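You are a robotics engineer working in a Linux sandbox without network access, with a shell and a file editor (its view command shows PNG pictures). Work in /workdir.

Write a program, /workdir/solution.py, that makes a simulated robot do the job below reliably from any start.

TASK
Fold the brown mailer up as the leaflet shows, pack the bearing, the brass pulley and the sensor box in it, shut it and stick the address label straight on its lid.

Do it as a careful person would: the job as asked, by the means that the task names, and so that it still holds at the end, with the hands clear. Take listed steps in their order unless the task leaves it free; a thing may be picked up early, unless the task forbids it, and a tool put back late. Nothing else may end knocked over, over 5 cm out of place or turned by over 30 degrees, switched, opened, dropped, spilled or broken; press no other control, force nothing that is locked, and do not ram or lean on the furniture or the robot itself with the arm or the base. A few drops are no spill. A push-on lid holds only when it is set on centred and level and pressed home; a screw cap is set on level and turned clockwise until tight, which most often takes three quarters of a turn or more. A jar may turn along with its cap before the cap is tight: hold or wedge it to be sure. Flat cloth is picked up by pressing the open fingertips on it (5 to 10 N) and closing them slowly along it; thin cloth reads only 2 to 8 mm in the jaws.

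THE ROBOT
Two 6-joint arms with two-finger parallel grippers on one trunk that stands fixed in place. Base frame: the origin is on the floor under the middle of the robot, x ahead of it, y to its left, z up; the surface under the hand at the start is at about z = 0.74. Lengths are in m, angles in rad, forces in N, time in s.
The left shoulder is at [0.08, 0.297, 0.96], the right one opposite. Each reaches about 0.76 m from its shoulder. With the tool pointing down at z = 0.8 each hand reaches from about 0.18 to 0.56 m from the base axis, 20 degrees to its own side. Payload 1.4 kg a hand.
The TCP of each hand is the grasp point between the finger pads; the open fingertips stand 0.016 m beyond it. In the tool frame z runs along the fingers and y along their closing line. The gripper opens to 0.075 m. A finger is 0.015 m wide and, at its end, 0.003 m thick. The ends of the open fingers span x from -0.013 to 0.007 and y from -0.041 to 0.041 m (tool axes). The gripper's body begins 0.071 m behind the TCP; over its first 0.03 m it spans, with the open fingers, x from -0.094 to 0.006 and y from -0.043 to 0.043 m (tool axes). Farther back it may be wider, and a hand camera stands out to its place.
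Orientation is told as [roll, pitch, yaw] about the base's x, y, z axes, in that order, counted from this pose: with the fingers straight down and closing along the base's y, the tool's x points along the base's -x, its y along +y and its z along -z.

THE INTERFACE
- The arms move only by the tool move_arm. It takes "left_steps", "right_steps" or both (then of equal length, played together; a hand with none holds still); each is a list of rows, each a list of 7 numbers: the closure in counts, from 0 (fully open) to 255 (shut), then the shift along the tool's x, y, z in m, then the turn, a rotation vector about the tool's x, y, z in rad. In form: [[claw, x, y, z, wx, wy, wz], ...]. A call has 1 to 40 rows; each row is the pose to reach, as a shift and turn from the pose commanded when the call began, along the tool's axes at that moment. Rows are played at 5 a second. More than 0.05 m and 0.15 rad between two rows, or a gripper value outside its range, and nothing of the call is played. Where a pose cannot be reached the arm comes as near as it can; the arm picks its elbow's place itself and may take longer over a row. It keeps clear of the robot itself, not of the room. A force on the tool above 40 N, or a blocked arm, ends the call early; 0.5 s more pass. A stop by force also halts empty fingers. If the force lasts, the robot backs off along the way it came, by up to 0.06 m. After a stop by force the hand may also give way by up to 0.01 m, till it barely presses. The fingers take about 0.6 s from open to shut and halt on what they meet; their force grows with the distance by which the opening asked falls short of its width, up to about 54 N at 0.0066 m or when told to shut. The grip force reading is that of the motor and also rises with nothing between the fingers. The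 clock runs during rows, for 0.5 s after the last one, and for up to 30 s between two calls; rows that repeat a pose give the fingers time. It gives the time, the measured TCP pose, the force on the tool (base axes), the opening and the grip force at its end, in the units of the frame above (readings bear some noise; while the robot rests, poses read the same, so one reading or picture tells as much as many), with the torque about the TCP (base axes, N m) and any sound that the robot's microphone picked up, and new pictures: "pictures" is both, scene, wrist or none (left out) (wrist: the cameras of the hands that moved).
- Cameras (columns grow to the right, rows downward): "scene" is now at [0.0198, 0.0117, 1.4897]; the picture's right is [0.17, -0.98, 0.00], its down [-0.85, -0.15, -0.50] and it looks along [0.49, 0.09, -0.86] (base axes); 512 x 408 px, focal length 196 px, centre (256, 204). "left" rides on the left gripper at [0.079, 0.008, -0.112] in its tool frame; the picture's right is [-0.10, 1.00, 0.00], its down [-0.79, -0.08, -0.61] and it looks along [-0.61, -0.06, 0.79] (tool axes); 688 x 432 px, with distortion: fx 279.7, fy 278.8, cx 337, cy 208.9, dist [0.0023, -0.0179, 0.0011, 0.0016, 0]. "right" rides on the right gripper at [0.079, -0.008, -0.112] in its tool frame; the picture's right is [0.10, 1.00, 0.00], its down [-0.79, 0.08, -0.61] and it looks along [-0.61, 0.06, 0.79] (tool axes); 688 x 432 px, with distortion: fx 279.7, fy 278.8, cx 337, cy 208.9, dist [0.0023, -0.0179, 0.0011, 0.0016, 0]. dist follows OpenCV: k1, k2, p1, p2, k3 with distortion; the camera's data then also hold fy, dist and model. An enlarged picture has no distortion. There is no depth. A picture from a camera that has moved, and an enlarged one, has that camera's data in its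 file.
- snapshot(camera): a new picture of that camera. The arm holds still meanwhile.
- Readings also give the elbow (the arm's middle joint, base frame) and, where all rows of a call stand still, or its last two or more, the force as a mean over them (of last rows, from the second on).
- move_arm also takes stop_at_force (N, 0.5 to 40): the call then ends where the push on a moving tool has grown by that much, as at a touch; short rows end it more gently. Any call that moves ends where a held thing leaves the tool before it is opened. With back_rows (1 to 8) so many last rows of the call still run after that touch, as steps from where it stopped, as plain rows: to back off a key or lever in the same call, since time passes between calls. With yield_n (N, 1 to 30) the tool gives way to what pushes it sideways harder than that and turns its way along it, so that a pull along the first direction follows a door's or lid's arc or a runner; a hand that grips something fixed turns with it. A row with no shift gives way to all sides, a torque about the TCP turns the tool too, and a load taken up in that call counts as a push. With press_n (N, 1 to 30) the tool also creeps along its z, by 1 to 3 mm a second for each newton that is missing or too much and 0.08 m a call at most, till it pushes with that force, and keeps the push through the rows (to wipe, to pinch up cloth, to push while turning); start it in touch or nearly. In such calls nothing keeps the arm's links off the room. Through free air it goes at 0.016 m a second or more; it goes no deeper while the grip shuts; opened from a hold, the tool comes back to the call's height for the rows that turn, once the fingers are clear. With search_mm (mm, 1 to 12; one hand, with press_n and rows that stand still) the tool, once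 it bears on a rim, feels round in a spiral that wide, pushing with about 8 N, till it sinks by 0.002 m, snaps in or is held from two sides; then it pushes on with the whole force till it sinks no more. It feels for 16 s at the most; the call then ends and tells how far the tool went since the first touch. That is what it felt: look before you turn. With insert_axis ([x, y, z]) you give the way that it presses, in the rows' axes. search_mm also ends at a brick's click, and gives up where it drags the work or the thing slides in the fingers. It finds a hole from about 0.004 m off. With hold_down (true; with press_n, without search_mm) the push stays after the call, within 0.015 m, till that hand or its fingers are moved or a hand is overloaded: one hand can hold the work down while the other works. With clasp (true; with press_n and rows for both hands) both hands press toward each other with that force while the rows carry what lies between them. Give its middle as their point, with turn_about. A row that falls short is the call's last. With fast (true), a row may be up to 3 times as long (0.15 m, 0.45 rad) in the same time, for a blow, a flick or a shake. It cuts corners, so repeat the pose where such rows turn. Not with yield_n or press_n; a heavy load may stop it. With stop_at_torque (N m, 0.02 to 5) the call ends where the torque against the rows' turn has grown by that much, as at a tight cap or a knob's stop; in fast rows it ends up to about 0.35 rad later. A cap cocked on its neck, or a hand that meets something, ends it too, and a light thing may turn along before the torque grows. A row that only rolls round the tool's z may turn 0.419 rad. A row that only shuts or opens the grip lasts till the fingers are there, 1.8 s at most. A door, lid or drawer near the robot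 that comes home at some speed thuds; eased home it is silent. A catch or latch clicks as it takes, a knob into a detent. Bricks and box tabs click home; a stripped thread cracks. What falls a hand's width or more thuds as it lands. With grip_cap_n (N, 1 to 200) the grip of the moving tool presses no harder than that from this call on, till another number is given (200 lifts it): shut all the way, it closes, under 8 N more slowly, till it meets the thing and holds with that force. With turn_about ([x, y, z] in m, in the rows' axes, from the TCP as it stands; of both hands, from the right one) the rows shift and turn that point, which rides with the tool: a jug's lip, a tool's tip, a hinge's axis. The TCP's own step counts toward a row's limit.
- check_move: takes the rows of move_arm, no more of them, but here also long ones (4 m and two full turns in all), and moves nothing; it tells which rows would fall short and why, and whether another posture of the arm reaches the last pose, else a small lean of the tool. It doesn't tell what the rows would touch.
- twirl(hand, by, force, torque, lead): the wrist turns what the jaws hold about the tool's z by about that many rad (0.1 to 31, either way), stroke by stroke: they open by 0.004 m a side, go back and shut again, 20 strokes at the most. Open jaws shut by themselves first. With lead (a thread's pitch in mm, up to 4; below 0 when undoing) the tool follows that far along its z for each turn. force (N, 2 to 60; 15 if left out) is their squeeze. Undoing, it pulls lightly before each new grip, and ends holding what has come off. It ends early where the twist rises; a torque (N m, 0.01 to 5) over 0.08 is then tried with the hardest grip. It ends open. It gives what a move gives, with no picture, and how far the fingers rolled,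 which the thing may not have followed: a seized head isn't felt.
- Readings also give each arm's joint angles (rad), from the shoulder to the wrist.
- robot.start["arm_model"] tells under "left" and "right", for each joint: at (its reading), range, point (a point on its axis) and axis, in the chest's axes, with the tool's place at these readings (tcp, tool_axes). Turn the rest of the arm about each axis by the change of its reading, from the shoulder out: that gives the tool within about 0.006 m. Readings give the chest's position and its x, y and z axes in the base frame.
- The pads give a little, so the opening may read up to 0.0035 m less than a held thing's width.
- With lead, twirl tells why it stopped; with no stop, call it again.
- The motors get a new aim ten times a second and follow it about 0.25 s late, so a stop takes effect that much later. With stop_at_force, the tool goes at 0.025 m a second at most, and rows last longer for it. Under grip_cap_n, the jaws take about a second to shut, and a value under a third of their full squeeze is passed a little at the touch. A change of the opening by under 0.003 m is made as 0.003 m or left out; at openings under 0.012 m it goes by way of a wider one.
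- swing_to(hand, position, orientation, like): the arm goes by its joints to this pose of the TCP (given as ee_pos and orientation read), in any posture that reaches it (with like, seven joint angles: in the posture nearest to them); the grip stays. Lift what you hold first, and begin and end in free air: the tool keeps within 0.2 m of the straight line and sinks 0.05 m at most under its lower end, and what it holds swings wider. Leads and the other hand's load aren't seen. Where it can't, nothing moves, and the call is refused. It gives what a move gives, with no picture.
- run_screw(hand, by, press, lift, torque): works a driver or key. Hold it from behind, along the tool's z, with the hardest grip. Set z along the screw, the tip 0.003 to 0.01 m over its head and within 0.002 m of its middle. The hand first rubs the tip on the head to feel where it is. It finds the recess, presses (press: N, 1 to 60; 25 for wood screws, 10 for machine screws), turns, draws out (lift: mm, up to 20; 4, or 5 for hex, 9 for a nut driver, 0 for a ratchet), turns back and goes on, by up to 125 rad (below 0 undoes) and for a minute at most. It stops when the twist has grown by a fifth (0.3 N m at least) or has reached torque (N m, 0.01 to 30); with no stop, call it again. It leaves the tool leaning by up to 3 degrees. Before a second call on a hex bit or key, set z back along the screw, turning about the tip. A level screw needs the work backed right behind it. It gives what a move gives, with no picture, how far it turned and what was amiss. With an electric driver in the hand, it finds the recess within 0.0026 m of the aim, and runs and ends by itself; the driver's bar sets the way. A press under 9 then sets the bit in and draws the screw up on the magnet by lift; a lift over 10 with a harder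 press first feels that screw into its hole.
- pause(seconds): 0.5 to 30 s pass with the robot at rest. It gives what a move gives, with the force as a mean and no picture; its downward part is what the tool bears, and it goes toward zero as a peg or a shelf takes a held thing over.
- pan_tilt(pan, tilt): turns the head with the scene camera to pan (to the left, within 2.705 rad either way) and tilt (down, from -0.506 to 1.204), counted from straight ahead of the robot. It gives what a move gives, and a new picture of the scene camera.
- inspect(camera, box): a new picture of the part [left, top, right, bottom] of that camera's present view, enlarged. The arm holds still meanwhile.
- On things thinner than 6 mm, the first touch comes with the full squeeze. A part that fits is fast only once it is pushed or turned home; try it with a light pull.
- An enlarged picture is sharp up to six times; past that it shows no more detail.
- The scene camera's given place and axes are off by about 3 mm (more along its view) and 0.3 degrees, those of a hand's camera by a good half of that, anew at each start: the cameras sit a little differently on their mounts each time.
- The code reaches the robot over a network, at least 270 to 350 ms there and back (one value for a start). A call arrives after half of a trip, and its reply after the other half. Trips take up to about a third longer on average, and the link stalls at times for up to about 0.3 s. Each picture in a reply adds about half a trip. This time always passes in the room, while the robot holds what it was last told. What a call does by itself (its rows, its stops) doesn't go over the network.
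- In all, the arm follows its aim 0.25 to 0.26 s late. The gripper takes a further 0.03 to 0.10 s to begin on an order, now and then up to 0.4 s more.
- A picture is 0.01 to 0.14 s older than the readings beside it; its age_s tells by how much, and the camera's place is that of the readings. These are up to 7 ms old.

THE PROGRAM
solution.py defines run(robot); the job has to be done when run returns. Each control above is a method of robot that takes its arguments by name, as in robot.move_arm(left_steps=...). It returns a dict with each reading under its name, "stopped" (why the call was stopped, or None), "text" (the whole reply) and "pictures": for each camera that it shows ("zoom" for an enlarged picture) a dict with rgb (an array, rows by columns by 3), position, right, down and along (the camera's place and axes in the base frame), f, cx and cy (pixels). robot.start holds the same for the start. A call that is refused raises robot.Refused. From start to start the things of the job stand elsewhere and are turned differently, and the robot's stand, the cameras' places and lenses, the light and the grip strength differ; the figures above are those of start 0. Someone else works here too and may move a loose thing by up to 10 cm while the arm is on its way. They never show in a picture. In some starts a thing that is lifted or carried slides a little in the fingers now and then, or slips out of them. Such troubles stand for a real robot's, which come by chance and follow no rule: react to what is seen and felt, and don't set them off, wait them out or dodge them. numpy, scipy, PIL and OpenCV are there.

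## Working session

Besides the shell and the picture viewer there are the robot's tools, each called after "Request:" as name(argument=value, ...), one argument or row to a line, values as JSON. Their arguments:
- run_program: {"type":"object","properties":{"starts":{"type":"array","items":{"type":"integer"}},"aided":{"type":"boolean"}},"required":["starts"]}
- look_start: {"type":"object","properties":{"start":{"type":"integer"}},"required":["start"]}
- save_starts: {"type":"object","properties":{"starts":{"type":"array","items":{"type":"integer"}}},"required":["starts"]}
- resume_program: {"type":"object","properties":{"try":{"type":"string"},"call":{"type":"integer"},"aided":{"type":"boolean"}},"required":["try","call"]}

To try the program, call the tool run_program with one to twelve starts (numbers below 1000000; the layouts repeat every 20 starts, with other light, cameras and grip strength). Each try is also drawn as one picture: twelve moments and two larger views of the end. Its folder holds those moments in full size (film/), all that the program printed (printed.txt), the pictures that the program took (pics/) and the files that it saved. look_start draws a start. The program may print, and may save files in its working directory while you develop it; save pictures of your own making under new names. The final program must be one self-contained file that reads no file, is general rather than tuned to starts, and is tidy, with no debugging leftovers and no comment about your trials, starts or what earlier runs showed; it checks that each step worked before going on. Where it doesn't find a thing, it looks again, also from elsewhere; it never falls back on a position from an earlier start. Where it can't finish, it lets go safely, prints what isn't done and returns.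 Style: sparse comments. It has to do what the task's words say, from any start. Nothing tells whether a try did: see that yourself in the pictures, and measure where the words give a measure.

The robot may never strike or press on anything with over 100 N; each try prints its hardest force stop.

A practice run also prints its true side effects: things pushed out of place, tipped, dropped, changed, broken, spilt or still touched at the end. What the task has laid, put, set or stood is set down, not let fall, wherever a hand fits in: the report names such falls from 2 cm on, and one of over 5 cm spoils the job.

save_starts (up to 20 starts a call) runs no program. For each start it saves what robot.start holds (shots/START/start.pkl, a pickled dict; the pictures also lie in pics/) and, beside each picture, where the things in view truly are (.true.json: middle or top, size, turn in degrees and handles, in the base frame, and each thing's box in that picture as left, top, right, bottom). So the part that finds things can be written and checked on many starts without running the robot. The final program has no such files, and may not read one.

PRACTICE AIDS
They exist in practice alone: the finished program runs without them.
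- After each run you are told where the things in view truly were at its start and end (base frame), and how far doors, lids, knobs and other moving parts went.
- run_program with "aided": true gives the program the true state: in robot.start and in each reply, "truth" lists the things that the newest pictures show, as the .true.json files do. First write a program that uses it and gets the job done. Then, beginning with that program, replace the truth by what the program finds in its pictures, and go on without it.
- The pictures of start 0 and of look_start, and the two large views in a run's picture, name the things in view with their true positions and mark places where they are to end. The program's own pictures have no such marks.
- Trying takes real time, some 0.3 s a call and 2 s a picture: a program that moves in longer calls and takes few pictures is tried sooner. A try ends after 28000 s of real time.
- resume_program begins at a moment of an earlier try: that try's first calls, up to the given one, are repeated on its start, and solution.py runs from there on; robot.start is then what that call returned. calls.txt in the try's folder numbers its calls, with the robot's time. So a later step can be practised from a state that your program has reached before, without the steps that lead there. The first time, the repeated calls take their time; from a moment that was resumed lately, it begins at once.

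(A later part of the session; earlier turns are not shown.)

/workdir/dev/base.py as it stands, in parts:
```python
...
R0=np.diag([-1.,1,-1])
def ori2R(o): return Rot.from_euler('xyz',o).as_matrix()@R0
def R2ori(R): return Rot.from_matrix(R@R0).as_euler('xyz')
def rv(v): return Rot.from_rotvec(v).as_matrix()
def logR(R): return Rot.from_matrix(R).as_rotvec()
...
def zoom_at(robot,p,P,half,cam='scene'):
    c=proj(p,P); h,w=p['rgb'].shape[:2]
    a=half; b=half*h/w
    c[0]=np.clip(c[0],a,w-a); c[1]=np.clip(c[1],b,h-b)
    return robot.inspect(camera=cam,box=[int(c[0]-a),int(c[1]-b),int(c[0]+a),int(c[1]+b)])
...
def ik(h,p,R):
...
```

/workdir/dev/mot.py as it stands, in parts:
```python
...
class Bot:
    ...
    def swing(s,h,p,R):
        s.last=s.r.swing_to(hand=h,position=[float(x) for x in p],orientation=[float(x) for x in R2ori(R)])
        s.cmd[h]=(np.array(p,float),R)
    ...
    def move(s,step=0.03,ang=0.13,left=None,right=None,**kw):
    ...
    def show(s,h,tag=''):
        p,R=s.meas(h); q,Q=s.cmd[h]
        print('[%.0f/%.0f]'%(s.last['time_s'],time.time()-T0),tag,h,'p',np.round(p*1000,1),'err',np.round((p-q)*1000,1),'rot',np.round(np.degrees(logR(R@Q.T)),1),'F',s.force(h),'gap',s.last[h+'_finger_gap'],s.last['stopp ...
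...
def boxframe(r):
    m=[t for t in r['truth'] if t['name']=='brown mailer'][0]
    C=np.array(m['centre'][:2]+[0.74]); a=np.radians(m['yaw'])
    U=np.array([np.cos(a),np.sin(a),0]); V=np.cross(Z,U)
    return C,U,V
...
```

```bash
cd /workdir && for d in $(ls -d runs/* | tail -3); do echo $d; sed -E 's/(l[a-z][a-z]|bw|rlw|tf)=-?[0-9]+ //g; s/[a-z]+=0 //g' $d/log.txt; done
```

```text
runs/013_start0
T0 1798189315.7825444
[9/14] press left p [340.  -54.4 757.9] err [ 2.  -1.4 50.2] rot [0.  0.2 0.1] F [-3.6  3.7 18. ] gap 0.075 
[0.66, -0.01, 0.05]
     rwt=1 | [0.318, 0.12, 0.742] yaw -90.0 tilt 0
[12/23] shut left p [339.9 -48.4 757.8] err [ 1.9 -1.9 49.9] rot [ 0.2 -0.1 -0.2] F [-0.5 -0.8 17.4] gap 0.0625 
0.4
[13/27] 10 left p [339.9 -45.7 764. ] err [ 1.9 -2.9 49.9] rot [-0.7  1.1  0. ] F [-3.9  5.3 20.7] gap 0.0622 
     rwt=1 | [0.318, 0.12, 0.742] yaw -90.0 tilt 0
[15/33] 25 left p [341.8 -39.1 771.1] err [ 3.8 -2.8 50.5] rot [-2.5  3.   1. ] F [ 0.   8.1 24.5] gap 0.062 
     rwt=1 | [0.318, 0.12, 0.742] yaw -90.0 tilt 0
[18/40] 40 left p [346.1 -46.6 775.5] err [  8.1 -18.1  50.3] rot [-7.8  0.9 -1. ] F [ 0.   4.3 15.3] gap 0.0615 
     rwt=1 | [0.326, 0.1, 0.742] yaw -91.0 tilt 0
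[20/47] 55 left p [347.3 -36.  776.1] err [  9.3 -16.3  48.5] rot [-9.2 -1.2 -3.3] F [-0.8  2.9 14.5] gap 0.0615 
     rwt=1 | [0.327, 0.099, 0.742] yaw -91.0 tilt 0
    free rwt=1 | [0.326, 0.108, 0.742] yaw -92.0 tilt 0
!! left  : row 1 (row 1: the arm would meet the robot's body; short by 0.006 m and 0.0 rad)
[27/63] press left p [245.8   4.6 759.6] err [0. 0. 0.] rot [0. 0. 0.] F [0.4 0.9 5.1] gap 0.075 
[0.21, -0.02, -0.03]
     rwt=1 | [0.326, 0.108, 0.742] yaw -92.0 tilt 0
!! left  : row 1 (row 1: the arm would meet the robot's body; short by 0.027 m and 0.0 rad)
[29/69] shut left p [244.8   7.2 759.7] err [0. 0. 0.] rot [0. 0. 0.] F [-0.3 -0.6  3.6] gap 0.063 
0.0
!! left  : row 1 (row 1: the arm would meet the robot's body; short by 0.013 m and 0.052 rad)
[30/73] 10 left p [245.1   6.5 759.9] err [0. 0. 0.] rot [0. 0. 0.] F [-0.4  1.2  3.1] gap 0.0537 
     rfe=1 rwt=1 | [0.325, 0.106, 0.742] yaw -92.0 tilt 0
!! left  : row 1 (row 1: the arm would meet the robot's body; short by 0.007 m and 0.07 rad)
[32/78] 25 left p [245.    6.5 760. ] err [0. 0. 0.] rot [0. 0. 0.] F [0.6 0.2 2.1] gap 0.0535 
     rfe=1 rwt=1 | [0.325, 0.106, 0.742] yaw -92.0 tilt 0
!! left  : row 1 (row 1: the arm would meet the robot's body; short by 0.003 m and 0.052 rad)
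[34/83] 40 left p [245.5   6.7 760.1] err [0. 0. 0.] rot [0. 0. 0.] F [ 1.  -2.3  3.8] gap 0.0535 
     rfe=1 rwt=1 | [0.325, 0.106, 0.742] yaw -92.0 tilt 0
!! left  : row 1 (row 1: the arm would meet the robot's body; short by 0.003 m and 0.07 rad)
[35/88] 55 left p [245.4   6.8 760. ] err [0. 0. 0.] rot [0. 0. 0.] F [ 0.8 -0.7  2.2] gap 0.0535 
     rfe=1 rwt=1 | [0.325, 0.106, 0.742] yaw -92.0 tilt 0
!! left  : row 3 (row 3: the arm would meet the robot's body; short by 0.004 m and 0.122 rad)
    free rfe=1 rwt=1 | [0.325, 0.107, 0.742] yaw -92.0 tilt 0
[42/104] press left p [390.5   8.1 756.5] err [ 0.5  2.1 48.8] rot [ 0.1 -0.4 -0.1] F [-4.6  4.2 20.5] gap 0.075 
[0.42, -0.05, 0.14]
     rwt=1 rfe=1 | [0.327, 0.108, 0.742] yaw -92.0 tilt 0
[44/110] shut left p [391.2  10.2 757.1] err [ 1.2 -6.8 49. ] rot [-0.8 -0.7 -0.3] F [-0.8 -2.3 21.3] gap 0.0668 
9.4
[45/114] 10 left p [392.7  12.7 763.9] err [ 2.7 -8.  50.5] rot [-2.3  0.4 -0.1] F [-0.8  0.  23.3] gap 0.0617 
     rbe=20 rwt=1 rfe=1 | [0.328, 0.107, 0.742] yaw -92.0 tilt 0
[48/121] 25 left p [394.   18.9 768.8] err [ 4.  -7.8 50.1] rot [-5.1  2.   0.7] F [ 0.4  5.2 24. ] gap 0.0525 
     rbe=13 rwt=1 rfe=1 | [0.328, 0.106, 0.742] yaw -92.0 tilt 0
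[50/127] 40 left p [397.7  20.6 772.5] err [  7.7 -13.4  50.2] rot [-8.2  1.8 -0.2] F [-0.4  6.1 18.8] gap 0.0522 
     rbe=13 rwt=1 rfe=1 | [0.331, 0.099, 0.742] yaw -92.0 tilt 0
[52/133] 55 left p [398.4  30.3 773.4] err [  8.4 -11.6  49.5] rot [-9.6 -0.  -2.7] F [-1.2  0.7 14.1] gap 0.0522 
     rbe=13 rwt=1 rfe=1 | [0.331, 0.098, 0.742] yaw -92.0 tilt 0
    free rbe=13 rwt=1 rfe=1 | [0.329, 0.103, 0.742] yaw -93.0 tilt 0
T1 1798189457.754871
runs/013_start13
T0 1798189315.9106655
[9/12] 10 left p [383.2  77.5 758. ] err [ 2.  -0.5  8. ] rot [-0.7  0.1  0.2] F [ 0.4 -0.9  3.8] gap 0.0749 
     | [0.419, 0.065, 0.741] yaw 71.0 tilt 0
[11/22]  left p [383.   41.1 759.2] err [1.8 3.1 9.2] rot [-0.1  0.2  0.2] F [0.  2.7 2.1] gap 0.0749 
    dragged | [0.419, 0.044, 0.741] yaw 71.0 tilt 0
[14/28]  left p [386.9  65.2 759.1] err [  5.7 -12.8   9.1] rot [-1.8 -1.   0.2] F [ 1.9 -2.7  3.1] gap 0.0749 
    back | [0.42, 0.056, 0.741] yaw 71.0 tilt 0
[16/35]  left p [376.6  77.9 759.1] err [-4.6 -0.1  9.1] rot [-0.3  1.6  0.8] F [ 0.  -1.7  2.2] gap 0.0749 
    turned | [0.423, 0.06, 0.741] yaw 71.0 tilt 0
[19/44] 0 left p [391.3  71.6 757.6] err [10.1 -6.4 17.6] rot [-1.2 -2.2 -0.3] F [ 0.1 -0.4  8.4] gap 0.0749 
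     | [0.423, 0.06, 0.741] yaw 71.0 tilt 0
[21/52]  left p [387.5  44.  758.6] err [ 6.3  6.  18.6] rot [-0.1 -0.7  0.4] F [0.2 2.8 4.9] gap 0.0749 
    dragged | [0.421, 0.042, 0.741] yaw 71.0 tilt 0
[23/59]  left p [389.8  55.8 759.8] err [  8.6 -22.2  19.8] rot [-3.9 -2.2  0.1] F [ 0.9 -4.5  6.9] gap 0.0749 
    back | [0.422, 0.046, 0.742] yaw 71.0 tilt 0
[25/66]  left p [375.8  65.9 759.2] err [ -5.4 -12.1  19.2] rot [-2.2  0.9  0.9] F [-0.6 -3.   8. ] gap 0.0749 
    turned | [0.423, 0.049, 0.741] yaw 70.0 tilt 0
[29/75] -20 left p [391.6  61.4 758. ] err [ 10.4 -16.6  38. ] rot [-3.4 -2.  -0.6] F [-2.8  0.4 16.2] gap 0.0749 
     | [0.423, 0.049, 0.741] yaw 70.0 tilt 0
[31/81]  left p [390.3  50.8 757.2] err [ 9.1 12.8 37.2] rot [0.2 0.2 0.2] F [-0.3  7.4 14.5] gap 0.0745 
    dragged | [0.423, 0.045, 0.741] yaw 71.0 tilt 0
[33/88]  left p [392.   56.7 758.1] err [ 10.8 -21.3  38.1] rot [-3.2 -2.1  0.1] F [ 1.  -3.7 16.9] gap 0.0749 
    back | [0.423, 0.045, 0.742] yaw 71.0 tilt 0
[36/93]  left p [376.3  62.6 757.6] err [ -4.9 -15.4  37.6] rot [-2.3  1.1  1.3] F [-1.1 -3.7 17.2] gap 0.0745 
    turned | [0.423, 0.045, 0.741] yaw 71.0 tilt 0
T1 1798189415.4412317
runs/013_start14
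T0 1798189315.7792277
[6/11]  right p [262.1  23.4 742. ] err [-0.1  2.4  2.5] rot [ 0.5 -0.  -0. ] F [0.2 2.4 0.2] gap 0.0 
[8/14]  left p [405.5 114.1 756.9] err [ 2.5 -4.  51.9] rot [-1.3  0.6  0.1] F [-2.8  2.3 19.6] gap 0.0748 
[11/23] 90 right p [314.7  -3.7 779.9] err [-44.5  -7.6 -14. ] rot [-2.   9.8  0.8] F [-10.6  -5.8  -0.3] gap 0.0 
    held fw=26 | [0.421, 0.068, 0.741] yaw -92.0 tilt 0
    free fw=10 | [0.421, 0.068, 0.741] yaw -92.0 tilt 0
[17/41] 90 right p [358.1   2.4 795.9] err [-1.1 -1.5  2. ] rot [-0.2 -0.1 -0.1] F [-0.2 -1.8  0.3] gap 0.0 
    held fw=10 | [0.421, 0.068, 0.741] yaw -92.0 tilt 0
    held 15 fw=10 | [0.421, 0.068, 0.741] yaw -92.0 tilt 0
    free fw=10 | [0.421, 0.068, 0.741] yaw -92.0 tilt 0
[38/93] 90 right p [358.7   2.1 795.2] err [-0.5 -1.8  1.3] rot [-0.2 -0.1 -0.1] F [-0.7 -1.5  1.3] gap 0.0 
    held fw=10 | [0.421, 0.068, 0.741] yaw -92.0 tilt 0
!! left  : row 3 (row 3: the arm would meet the other arm; short by 0.014 m and 0.0 rad)
    unheld fw=10 | [0.418, 0.069, 0.742] yaw -93.0 tilt 0
T1 1798189416.7945836
```

```bash
cd /workdir && cat dev/base.py dev/mot.py > solution.py; cat >> solution.py <<'EOF'
def run(robot):
    b=Bot(robot)
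    C,U,V=boxframe(robot.start)
    data=[]
    park={'left':([0.25,0.5,1.0],R0),'right':([0.25,-0.5,1.0],R0)}
    def rec(h,tag):
        r=dict(b.last); data.append((h,tag,b.cmd[h],r)); pickle.dump(data,open('data.pkl','wb'))
    b.swing('left',*park['left']); b.swing('right',*park['right'])
    r=robot.pan_tilt(pan=0,tilt=1.1); b.last=zoom_at(robot,r['pictures']['scene'],C+V*0.06,80); rec('left','scene')
    for h,sg in (('left',1),('right',-1)):
        for dx,dy,z,yaw,pit,rol in ((0,0,.12,0,0,0),(0,0,.06,0,0,0),(0,0,.1,0,0,0),(0,.08,.1,-50,0,0),(0,0,.1,-90,0,0),(0,0.0,.1,-60,-30,0),(.05,0,.1,0,-25,0),(0,0.05,.1,0,0,-35),(0,0.03,.1,0,0,20),(0,0,.1,40,0,0),(-.02,0.04,.1,0,15,0)):
            R=ori2R(np.radians([rol*sg,pit,yaw*sg])); p=np.array([C[0]+dx,C[1]*0.5+dy*sg,0.74+z])
            if ik(h,p,R)[1]<0.05: continue
            b.move(**{h:[(p,R)]},step=0.045,ang=0.14,pictures='wrist'); rec(h,'free')
        p=np.array([C[0]-0.02,C[1]*0.5+0.02*sg,0.759])
        b.move(**{h:[(p+Z*0.04,R0,255)]},pictures='wrist'); rec(h,'free')
        for d in ((0,0,-8),(0,0,-25),(0,0,-60),(0,12,-60),(0,30,-60),(0,0,-60),(0,-30,-60),(0,0,-60),(25,0,-60),(0,0,-60),(-25,0,-60),(0,0,20)):
            b.move(**{h:[(p+np.array(d)/1000,R0)]},step=0.015,pictures='wrist'); rec(h,'load%s'%(d,))
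        b.move(**{h:[(p+Z*0.1,R0),park[h]]},step=0.045)
EOF
```

```text
(no output)
```

Request:
run_program(
  starts=[1,21,15],
  aided=true,
)

```text
start 1: the program ran to its end; ended at 106 s after 53 calls; force stops 0; side effects: none; picture: runs/014_start1/film.png
truly, at the start (base frame, m): brown mailer middle [0.371, -0.027, 0.741], turned -99.0 degrees; bearing middle [0.399, 0.262, 0.749], turned -117.0 degrees; brown mailer inside top [0.375, -0.028, 0.743], turned -99.0 degrees; brass pulley middle [0.486, 0.278, 0.753], turned -111.0 degrees; sensor box middle [0.547, 0.114, 0.753], turned 149.0 degrees; address label middle [0.46, -0.329, 0.815], turned -91.0 degrees; brown mailer right front ear middle [0.278, -0.121, 0.741], turned to -0.0 degrees (shut 90.0, open 0.0); brown mailer right outer wall middle [0.353, -0.141, 0.741], turned to -0.0 degrees (shut 90.0, open 0.0); brown mailer right wall top middle [0.348, -0.17, 0.741], turned to -0.0 degrees (shut 90.0, open 0.0); brown mailer front wall middle [0.294, -0.015, 0.741], turned to 0.0 degrees (shut 90.0, open 0.0); brown mailer right inner wall middle [0.343, -0.199, 0.741], turned to -0.0 degrees (shut 90.0, open 0.0); brown mailer right back ear middle [0.43, -0.145, 0.741], turned to 0.0 degrees (shut 90.0, open 0.0); brown mailer left front ear middle [0.313, 0.091, 0.741], turned to -0.0 degrees (shut 90.0, open 0.0); brown mailer back wall middle [0.448, -0.04, 0.741], turned to -0.0 degrees (shut 90.0, open 0.0); brown mailer left inner wall middle [0.399, 0.144, 0.741], turned to -0.0 degrees (shut 90.0, open 0.0); brown mailer left wall top middle [0.394, 0.116, 0.741], turned to -0.0 degrees (shut 90.0, open 0.0)
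truly, at the end (base frame, m): brown mailer middle [0.371, -0.027, 0.742], turned -99.0 degrees; bearing middle [0.399, 0.262, 0.749], turned -117.0 degrees; brown mailer inside top [0.375, -0.028, 0.743], turned -99.0 degrees; brass pulley middle [0.486, 0.278, 0.753], turned -111.0 degrees; sensor box middle [0.547, 0.114, 0.753], turned 149.0 degrees; address label middle [0.46, -0.329, 0.815], turned -91.0 degrees; label feeder middle [0.504, -0.33, 0.777], turned -91.0 degrees; brown mailer right inner wall middle [0.343, -0.199, 0.742], turned to -0.0 degrees (shut 90.0, open 0.0); brown mailer right wall top middle [0.348, -0.17, 0.742], turned to -0.0 degrees (shut 90.0, open 0.0); brown mailer right outer wall middle [0.353, -0.141, 0.742], turned to 0.0 degrees (shut 90.0, open 0.0)
truly, parts that move: brown mailer right front ear turns from 90 (shut) to 0 (open) degrees: -0 at the start, -0 to -0 on the way, 0 at the end; brown mailer right outer wall turns from 90 (shut) to 0 (open) degrees: -0 at the start, -0 to -0 on the way, 0 at the end; brown mailer right wall top turns from 90 (shut) to 0 (open) degrees: -0 at the start, -0 to -0 on the way, -0 at the end; brown mailer front wall turns from 90 (shut) to 0 (open) degrees: 0 at the start, 0 to 0.1 on the way, 0.1 at the end; brown mailer right inner wall turns from 90 (shut) to 0 (open) degrees: -0 at the start, -0 to -0 on the way, -0 at the end; brown mailer right back ear turns from 90 (shut) to 0 (open) degrees: 0 at the start, 0 to 0 on the way, 0 at the end; brown mailer left front ear turns from 90 (shut) to 0 (open) degrees: -0 at the start, -0 to -0 on the way, 0 at the end; brown mailer back wall turns from 90 (shut) to 0 (open) degrees: -0 at the start, -0 to 0.1 on the way, 0.1 at the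 end

start 21: the program ran to its end; ended at 102 s after 53 calls; force stops 0; side effects: none; picture: runs/014_start21/film.png
truly, at the start (base frame, m): brown mailer middle [0.371, -0.027, 0.741], turned -99.0 degrees; bearing middle [0.399, 0.262, 0.749], turned -117.0 degrees; brown mailer inside top [0.375, -0.028, 0.743], turned -99.0 degrees; brass pulley middle [0.486, 0.278, 0.753], turned -111.0 degrees; sensor box middle [0.547, 0.114, 0.753], turned 149.0 degrees; address label middle [0.46, -0.329, 0.815], turned -91.0 degrees; brown mailer left inner wall middle [0.399, 0.144, 0.741], turned to -0.0 degrees (shut 90.0, open 0.0); brown mailer left wall top middle [0.394, 0.116, 0.741], turned to -0.0 degrees (shut 90.0, open 0.0); brown mailer right front ear middle [0.278, -0.121, 0.741], turned to -0.0 degrees (shut 90.0, open 0.0); brown mailer right outer wall middle [0.353, -0.141, 0.741], turned to -0.0 degrees (shut 90.0, open 0.0); brown mailer left front ear middle [0.313, 0.091, 0.741], turned to -0.0 degrees (shut 90.0, open 0.0); brown mailer right wall top middle [0.348, -0.17, 0.741], turned to -0.0 degrees (shut 90.0, open 0.0); brown mailer right inner wall middle [0.343, -0.199, 0.741], turned to -0.0 degrees (shut 90.0, open 0.0); brown mailer left outer wall middle [0.389, 0.086, 0.741], turned to -0.0 degrees (shut 90.0, open 0.0); brown mailer front wall middle [0.294, -0.015, 0.741], turned to 0.0 degrees (shut 90.0, open 0.0); brown mailer right back ear middle [0.43, -0.145, 0.741], turned to 0.0 degrees (shut 90.0, open 0.0)
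truly, at the end (base frame, m): brown mailer middle [0.371, -0.028, 0.741], turned -99.0 degrees; bearing middle [0.399, 0.262, 0.749], turned -117.0 degrees; brown mailer inside top [0.375, -0.028, 0.743], turned -99.0 degrees; brass pulley middle [0.486, 0.278, 0.753], turned -111.0 degrees; sensor box middle [0.547, 0.114, 0.753], turned 149.0 degrees; address label middle [0.46, -0.329, 0.815], turned -91.0 degrees; label feeder middle [0.504, -0.33, 0.777], turned -91.0 degrees; brown mailer right inner wall middle [0.343, -0.199, 0.742], turned to -0.0 degrees (shut 90.0, open 0.0); brown mailer right wall top middle [0.348, -0.171, 0.742], turned to -0.0 degrees (shut 90.0, open 0.0); brown mailer right outer wall middle [0.353, -0.141, 0.742], turned to 0.0 degrees (shut 90.0, open 0.0)
truly, parts that move: brown mailer left inner wall turns from 90 (shut) to 0 (open) degrees: -0 at the start, -0 to -0 on the way, -0 at the end; brown mailer left wall top turns from 90 (shut) to 0 (open) degrees: -0 at the start, -0 to -0 on the way, -0 at the end; brown mailer right front ear turns from 90 (shut) to 0 (open) degrees: -0 at the start, -0 to -0 on the way, 0 at the end; brown mailer right outer wall turns from 90 (shut) to 0 (open) degrees: -0 at the start, -0 to -0 on the way, 0 at the end; brown mailer left front ear turns from 90 (shut) to 0 (open) degrees: -0 at the start, -0 to -0 on the way, 0 at the end; brown mailer right wall top turns from 90 (shut) to 0 (open) degrees: -0 at the start, -0 to -0 on the way, -0 at the end; brown mailer right inner wall turns from 90 (shut) to 0 (open) degrees: -0 at the start, -0 to -0 on the way, -0 at the end; brown mailer left outer wall turns from 90 (shut) to 0 (open) degrees: -0 at the start, -0 to -0 on the way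, 0 at the end

start 15: the program ran to its end; ended at 104 s after 53 calls; force stops 0; side effects: none; picture: runs/014_start15/film.png
truly, at the start (base frame, m): brown mailer middle [0.376, -0.045, 0.741], turned -72.0 degrees; bearing middle [0.571, 0.165, 0.749], turned -95.0 degrees; brown mailer inside top [0.38, -0.043, 0.743], turned -72.0 degrees; brass pulley middle [0.432, 0.278, 0.753], turned -55.0 degrees; sensor box middle [0.386, 0.443, 0.753], turned 29.0 degrees; address label middle [0.444, -0.347, 0.815], turned -67.0 degrees; brown mailer left inner wall middle [0.323, 0.121, 0.741], turned to -0.0 degrees (shut 90.0, open 0.0); brown mailer front wall middle [0.302, -0.068, 0.741], turned to 0.0 degrees (shut 90.0, open 0.0); brown mailer left wall top middle [0.332, 0.093, 0.741], turned to -0.0 degrees (shut 90.0, open 0.0); brown mailer left front ear middle [0.271, 0.034, 0.741], turned to -0.0 degrees (shut 90.0, open 0.0); brown mailer left back ear middle [0.416, 0.081, 0.741], turned to 0.0 degrees (shut 90.0, open 0.0); brown mailer left outer wall middle [0.341, 0.065, 0.741], turned to -0.0 degrees (shut 90.0, open 0.0); brown mailer left lid wing middle [0.495, 0.095, 0.741], turned to 0.0 degrees (shut 90.0, open 0.0); brown mailer right front ear middle [0.336, -0.17, 0.741], turned to -0.0 degrees (shut 90.0, open 0.0); brown mailer right outer wall middle [0.412, -0.154, 0.741], turned to -0.0 degrees (shut 90.0, open 0.0); brown mailer back wall middle [0.451, -0.021, 0.741], turned to -0.0 degrees (shut 90.0, open 0.0)
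truly, at the end (base frame, m): brown mailer middle [0.376, -0.045, 0.742], turned -72.0 degrees; bearing middle [0.571, 0.165, 0.749], turned -95.0 degrees; brown mailer inside top [0.38, -0.043, 0.743], turned -72.0 degrees; brass pulley middle [0.432, 0.278, 0.753], turned -55.0 degrees; sensor box middle [0.386, 0.443, 0.753], turned 29.0 degrees; address label middle [0.444, -0.347, 0.815], turned -67.0 degrees; label feeder middle [0.484, -0.33, 0.777], turned -67.0 degrees; brown mailer right front ear middle [0.337, -0.17, 0.742], turned to 0.0 degrees (shut 90.0, open 0.0); brown mailer right inner wall middle [0.43, -0.21, 0.742], turned to -0.0 degrees (shut 90.0, open 0.0); brown mailer right wall top middle [0.421, -0.182, 0.742], turned to -0.0 degrees (shut 90.0, open 0.0)
truly, parts that move: brown mailer left inner wall turns from 90 (shut) to 0 (open) degrees: -0 at the start, -0 to -0 on the way, -0 at the end; brown mailer front wall turns from 90 (shut) to 0 (open) degrees: 0 at the start, 0 to 0.1 on the way, 0.1 at the end; brown mailer left wall top turns from 90 (shut) to 0 (open) degrees: -0 at the start, -0 to -0 on the way, -0 at the end; brown mailer left front ear turns from 90 (shut) to 0 (open) degrees: -0 at the start, -0 to -0 on the way, 0 at the end; brown mailer left back ear turns from 90 (shut) to 0 (open) degrees: 0 at the start, 0 to 0 on the way, 0 at the end; brown mailer left outer wall turns from 90 (shut) to 0 (open) degrees: -0 at the start, -0 to -0 on the way, 0 at the end; brown mailer left lid wing turns from 90 (shut) to 0 (open) degrees: 0 at the start, 0 to 0 on the way, 0 at the end; brown mailer right front ear turns from 90 (shut) to 0 (open) degrees: -0 at the start, -0 to -0 on the way, 0 at the end
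```

```bash
cd /workdir && cat > dev/vis0.py <<'EOF'
HALF=[(0,-95),(7.5,-98.5),(11.5,-105.7),(86,-105.7),(86,-103.6),(107.5,-102.3),(133.3,-87.5),(133.3,-59.5),(129.5,-55.2),(130,-53.7),(143,-53.7),(143,-49.5),(200.5,-46.2),(200.5,-11),(200.5,11),(200.5,46.2),(143,49.3),(143,53.5),(130,53.5),(129.5,55.2),(133.3,59.5),(133.3,87.5),(107.5,102),(86,103.3),(80.5,107.5),(92.8,112.9),(100.8,119.5),(110.5,131.5),(122,150.9),(122,183),(79,199),(78.3,205.3),(73,206.5),(73,231),(71.2,239.5),(65.7,247.4),(58,251.7),(50,253.2),(0,253.2)]
OUT=np.array(HALF+[(-u,v) for u,v in HALF[-2:0:-1]])/1000
def outline(step=0.006):
    P=[];N=[]
    for a,b in zip(OUT,np.roll(OUT,-1,0)):
        L=np.linalg.norm(b-a)
        if L<0.009 or (abs(a[0])>0.2 and abs(a[1])<0.012 and abs(b[1])<0.012): continue
        t=(b-a)/L; n=max(1,int(L/step))
        for k in range(n): P.append(a+t*(0.003+(L-0.006)*(k+0.5)/n)); N.append([t[1],-t[0]])
    P=np.array(P);N=np.array(N)
    return np.c_[P,np.full(len(P),0.0024)],np.c_[N,np.zeros(len(P))]
def campose(p): return np.array(p['position']),Rot.from_matrix(np.column_stack([p['right'],p['down'],p['along']])).as_matrix()
def pix(p,X):
    z=np.maximum(X[...,2],1e-3); x=X[...,0]/z; y=X[...,1]/z
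    if p.get('dist') is not None:
        k1,k2,p1,p2,k3=p['dist']; r=np.minimum(x*x+y*y,2.6); g=1+r*(k1+r*(k2+r*k3))
        x,y=x*g+2*p1*x*y+p2*(r+2*x*x),y*g+p1*(r+2*y*y)+2*p2*x*y
    return np.stack([p['cx']+p['f']*x-0.5,p['cy']+p.get('fy',p['f'])*y-0.5],-1)
def sample(im,q):
    q=q.astype(np.float32)
    return cv2.remap(im,q[...,0].reshape(q.shape[0],-1),q[...,1].reshape(q.shape[0],-1),cv2.INTER_LINEAR,borderMode=cv2.BORDER_CONSTANT,borderValue=0).reshape(q.shape[:-1])
def brown(p):
    im=cv2.GaussianBlur(p['rgb'].astype(np.float32),(0,0),0.7)
    return np.clip((im[...,0]-im[...,2])/(im[...,0]+im[...,2]+40)*8,-1,1)
def fitcam(p,B,BR,show=None):
    P,N=outline(); P=B+P@BR.T; N=N@BR.T
    c,R=campose(p); im=brown(p)
    def geo(c,R):
        q=pix(p,(P-c)@R); n=pix(p,(P+N*1e-3-c)@R)-q; t=pix(p,(P+np.cross(N,[0,0,1])*1e-3-c)@R)-q
        m=np.stack([t[:,1],-t[:,0]],1); m/=np.linalg.norm(m,axis=1)[:,None]+1e-9
        return q,m*np.sign((m*n).sum(1))[:,None]
    best=(-1e9,)
    for a in np.arange(-7,7.1,1):
        for b in np.arange(-7,7.1,1):
          for g in (-3,0,3):
            Q=R@rv(np.radians([a,b,g])); q,n=geo(c,Q)
            s=(sample(im,q-5*n)-sample(im,q+5*n)).sum()
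            if s>best[0]: best=(s,Q)
    R=best[1]
    for w in (12,10,8,6,4,3,3):
        q,n=geo(c,R); d=np.arange(-w-2,w+2.01,0.5)
        s=sample(im,q[:,None]+n[:,None]*d[None,:,None])
        g=s[:,:-8]-s[:,8:]; g2=np.maximum(s[:,2:-6]-s[:,6:-2],0)
        k=(g+g2).argmax(1); i=np.arange(len(k)); dd=d[4:-4]
        ok=(s[i,k]>0.15)&(s[i,k+8]<-0.15)&(q[:,0]>w+3)&(q[:,1]>w+3)&(q[:,0]<im.shape[1]-w-3)&(q[:,1]<im.shape[0]-w-3)
        wt=g2**2*(abs(dd[None]-dd[k][:,None])<=2); e=(wt*dd).sum(1)/(wt.sum(1)+1e-9)
        tgt=q+n*e[:,None]
        for it in range(3):
            f=lambda x:((pix(p,(P-c-x[:3])@(rv(x[3:])@R))-tgt)*n).sum(1)[ok]
            r=f(np.zeros(6)); J=np.stack([(f(np.eye(6)[j]*1e-5)-r)/1e-5 for j in range(6)],1)
            W=1/(1+(r/(w/5))**2); H=J.T@(J*W[:,None])+np.diag([1e3]*3+[10]*3)
            x=-np.linalg.solve(H,J.T@(W*r)); c=c+x[:3]; R=rv(x[3:])@R
    if show is not None:
        o=p['rgb'].copy(); q,n=geo(c,R)
        for a,k in zip(q,ok):
            if abs(a).max()<2000: cv2.circle(o,(int(round(a[0])),int(round(a[1]))),1,(255,0,0) if k else (0,255,0),-1)
        show.append(o)
    return c,R,ok.sum(),np.median(abs(r)) if len(r) else 9,np.linalg.inv(H)
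EOF
cat > dev/an1.py <<'EOF'
import sys; sys.path.insert(0,'/workdir/dev')
from tools import *
exec(open('/workdir/dev/vis0.py').read())
def truepose(r):
    T={t['name']:t for t in r['truth']}; m=T['brown mailer']
    ax=[t for t in r['truth'] if 'axis' in t]; a0=np.radians(m['yaw'])
    d=[(np.arctan2(t['axis'][1],t['axis'][0])-a0+np.pi/4)%(np.pi/2)-np.pi/4 for t in ax]
    return np.array(m['centre'][:2]+[0.74]),rv([0,0,a0+np.mean(d)])
res={}
for run in sys.argv[1:]:
    D=pickle.load(open(run+'/data.pkl','rb')); B,BR=truepose(D[0][3]); show=[]; res[run]=[]
    for h,tag,cmd,r in D[1:]:
        p=r['pictures'][h]; c0,Q0=campose(p)
        c,Q,n,e,cov=fitcam(p,B,BR,show)
        tp=np.array(r[h+'_ee_pos']); tR=ori2R(r[h+'_orientation']); dR=Q@Q0.T
        P=c+dR@(tp-c0)
        res[run].append(dict(h=h,tag=tag,cmd=cmd,p=tp,R=tR,tp=P,tR=dR@tR,n=n,e=e,cov=cov,c=c,q=r[h+'_joint angles'],F=r[h+'_ft_force'],M=r[h+'_moment']))
        if run==sys.argv[1]: print(h[0],tag,np.round(np.degrees(R2ori(tR))),n,'%.2f'%e,'dp',np.round((P-tp)*1000,1),'dr',np.round(np.degrees(logR(dR)),1),*(['P',np.round((P+dR@tR[:,2]*0.016)*1000,1),'F',r[h+'_ft_force']] if 'load' in tag else []))
    if run==sys.argv[1]: Image.fromarray(np.vstack([np.hstack([show[i] for i in row]) for row in ((0,3),(7,14))])).save('/tmp/m.png')
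pickle.dump(res,open('/workdir/dev/cal.pkl','wb'))
EOF
python3 dev/an1.py runs/014_start1 runs/014_start21 runs/014_start15; cat runs/014_start*/log.txt
```

```text
l free [-0.  0. -0.] 115 0.11 dp [ 0.4 -3.3 -1.6] dr [-2.6 -0.6 -0.2]
l free [-0.  0. -0.] 89 0.15 dp [ 0.4 -2.2 -2. ] dr [-2.4 -0.3 -0.2]
l free [ 0.  1. -0.] 105 0.14 dp [ 0.8 -2.8 -2.5] dr [-2.5 -0.5 -0.2]
l free [ -0.   1. -50.] 108 0.13 dp [-2.7 -7.3 -2.3] dr [-2.2 -0.5 -0.3]
l free [  0.  -0. -89.] 94 0.08 dp [-4.8 -7.4 -3.3] dr [-2.2 -0.1 -0. ]
l free [  0. -30. -60.] 126 0.12 dp [-4.  -6.7  3.6] dr [-1.3 -0.6 -1.2]
l free [ -0. -25.  -0.] 106 0.12 dp [-1.2 -2.8  1. ] dr [-2.  -0.2 -1. ]
l free [-35.   0.   0.] 123 0.09 dp [ 0.4 -0.2  3. ] dr [-2.  -1.7 -0.7]
l free [-0.  0. 40.] 120 0.15 dp [-0.5  0.5  0.3] dr [-2.6 -0.6 -0.2]
l free [ 0. 15.  0.] 114 0.19 dp [ 0.2 -4.1 -3.6] dr [-2.6 -1.2  0.1]
l free [0. 0. 0.] 107 0.16 dp [ 0.8 -1.5 -2.3] dr [-2.5 -0.2 -0.2]
l load(0, 0, -8) [-0. -0.  0.] 93 0.18 dp [ 0.6 -1.5 -1.8] dr [-2.4 -0.4 -0.3] P [352.5   3.1 741.6] F [-0.6, 1.5, 4.9]
l load(0, 0, -25) [-0.  0.  0.] 93 0.19 dp [ 0.9 -1.7 -1.3] dr [-2.5 -0.4 -0.3] P [352.5   2.8 741.4] F [-2.8, 3.9, 9.3]
l load(0, 0, -60) [-1.  1.  0.] 96 0.17 dp [ 1.3 -1.4  0.1] dr [-2.6 -0.3 -0.2] P [352.6   2.4 741.6] F [-3.7, 6.7, 24.6]
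l load(0, 12, -60) [-3.  1.  0.] 99 0.17 dp [ 0.8 -2.4  0.2] dr [-2.7 -0.4 -0.2] P [352.6   2.5 741.4] F [0.9, 2.6, 24.2]
l load(0, 30, -60) [-6.  1.  0.] 99 0.19 dp [-0.9 -3.9  1. ] dr [-2.8 -0.5 -0.4] P [352.1   2.5 741.5] F [-1.0, 0.1, 22.7]
l load(0, 0, -60) [-2.  3.  0.] 100 0.20 dp [ 1.7 -1.  -0.1] dr [-2.7 -0.4 -0.1] P [352.3   2.8 741.4] F [-2.6, 7.2, 26.3]
l load(0, -30, -60) [4. 3. 0.] 89 0.13 dp [ 2.2  1.4 -1.4] dr [-2.4 -0.4 -0.1] P [352.3   3.5 741.4] F [-0.7, 9.5, 25.3]
l load(0, 0, -60) [-0.  1.  0.] 96 0.18 dp [ 1.2 -1.2 -0.2] dr [-2.6 -0.3 -0.2] P [352.5   2.5 741.9] F [0.5, 2.9, 23.8]
l load(25, 0, -60) [-0.  6. -0.] 100 0.21 dp [-1.  -2.6 -0.8] dr [-2.8 -0.2 -0.4] P [352.6   2.7 741.6] F [-6.5, 4.5, 22.2]
l load(0, 0, -60) [-2.  3. -0.] 99 0.17 dp [ 1.3 -0.8 -0.2] dr [-2.7 -0.3 -0.1] P [352.2   2.9 741.6] F [2.2, 4.5, 24.4]
l load(-25, 0, -60) [-2. -2. -0.] 94 0.17 dp [ 2.7 -0.3  0.2] dr [-2.5 -0.5 -0.2] P [352.5   2.9 741.9] F [3.3, 5.0, 26.7]
l load(0, 0, 20) [0. 0. 0.] 105 0.19 dp [ 0.7 -1.6 -2.4] dr [-2.4 -0.4 -0.2] P [349.1   5.5 758. ] F [-0.7, 0.3, -1.4]
r free [1. 0. 0.] 125 0.14 dp [  4.2 -10.6  -2.9] dr [-2.6  1.6  1.6]
r free [1. 0. 0.] 93 0.18 dp [  3.  -11.8  -2.5] dr [-2.8  1.8  1.7]
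r free [0. 1. 0.] 104 0.13 dp [  4.  -11.2  -3.8] dr [-2.7  1.7  1.6]
r free [ 0.  1. 50.] 112 0.11 dp [ 5.8 -8.9 -0.6] dr [-2.6  1.6  1.7]
r free [-0. -0. 89.] 82 0.09 dp [ 9.6 -8.7 -1.8] dr [-2.7  1.2  1.7]
r free [ -0. -29.  60.] 94 0.06 dp [  6.2 -10.1  -7.8] dr [-3.4  1.1  1.6]
r free [  0. -25.  -0.] 94 0.10 dp [  3.1 -11.9  -6. ] dr [-3.6  1.9  1.5]
r free [35. -1.  0.] 93 0.08 dp [ 1.  -5.8 -6.3] dr [-2.4  1.3  1.4]
r free [-20.   0.  -0.] 88 0.09 dp [  4.8 -10.7   1.4] dr [-2.5  2.   1.6]
r free [ -1.   0. -40.] 123 0.16 dp [-1.  -9.5 -4.2] dr [-2.9  2.   2. ]
r free [-0. 15. -0.] 108 0.18 dp [ 3.6 -8.2 -0.1] dr [-2.   1.7  2. ]
r free [-0.  1. -0.] 132 0.18 dp [  3.4 -12.3  -2.5] dr [-2.5  1.8  1.8]
r load(0, 0, -8) [ 0. -0. -0.] 103 0.22 dp [  3.8 -13.2  -1.8] dr [-2.7  1.8  1.8] P [354.4 -46.5 742.4] F [-1.1, -1.1, 3.2]
r load(0, 0, -25) [ 0.  0. -0.] 103 0.22 dp [  3.4 -13.2  -0.7] dr [-2.7  1.9  1.8] P [354.2 -46.6 742.5] F [-0.3, 0.3, 10.5]
r load(0, 0, -60) [-0.  1.  0.] 104 0.22 dp [  3.6 -13.8   2.2] dr [-2.6  1.9  1.8] P [354.1 -46.7 742.4] F [-2.6, -3.3, 24.9]
r load(0, 12, -60) [-1.  2.  0.] 100 0.22 dp [  4.5 -14.5   2.4] dr [-2.6  1.9  1.8] P [354.5 -46.7 742.7] F [-1.1, -5.4, 23.7]
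r load(0, 30, -60) [-5.  3.  0.] 99 0.19 dp [  4.9 -15.9   3.1] dr [-2.8  1.9  1.9] P [354.3 -46.8 742.8] F [-2.4, -8.4, 25.6]
r load(0, 0, -60) [-0.  1.  1.] 103 0.24 dp [  3.2 -13.3   2. ] dr [-2.6  1.9  1.9] P [354.1 -46.9 742. ] F [1.2, -1.0, 24.9]
r load(0, -30, -60) [5. 1. 1.] 102 0.21 dp [ 1.8 -9.9  1.1] dr [-2.3  1.8  2. ] P [354.2 -46.6 741.8] F [-0.9, 1.2, 25.7]
r load(0, 0, -60) [ 1.  2. -0.] 105 0.24 dp [  4.3 -13.8   2. ] dr [-2.4  1.9  1.8] P [354.4 -46.7 742.2] F [-2.5, -6.2, 26.3]
r load(25, 0, -60) [-1.  6.  1.] 108 0.23 dp [  1.2 -10.8   3. ] dr [-2.2  2.1  2.1] P [354.1 -46.6 742.9] F [-5.2, -4.2, 24.4]
r load(0, 0, -60) [1. 2. 0.] 103 0.24 dp [  3.4 -13.5   1.7] dr [-2.4  2.   1.8] P [354.1 -46.5 742.3] F [3.1, -2.2, 24.6]
r load(-25, 0, -60) [ 1. -2.  0.] 104 0.25 dp [  5.4 -15.1   1.1] dr [-2.8  1.6  1.7] P [354.3 -46.4 742.1] F [4.1, -4.0, 27.5]
r load(0, 0, 20) [-0. -0.  0.] 127 0.23 dp [  3.1 -11.3  -2.8] dr [-2.7  1.6  2. ] P [354.6 -46.4 761.2] F [-2.0, -2.5, -0.8]
```

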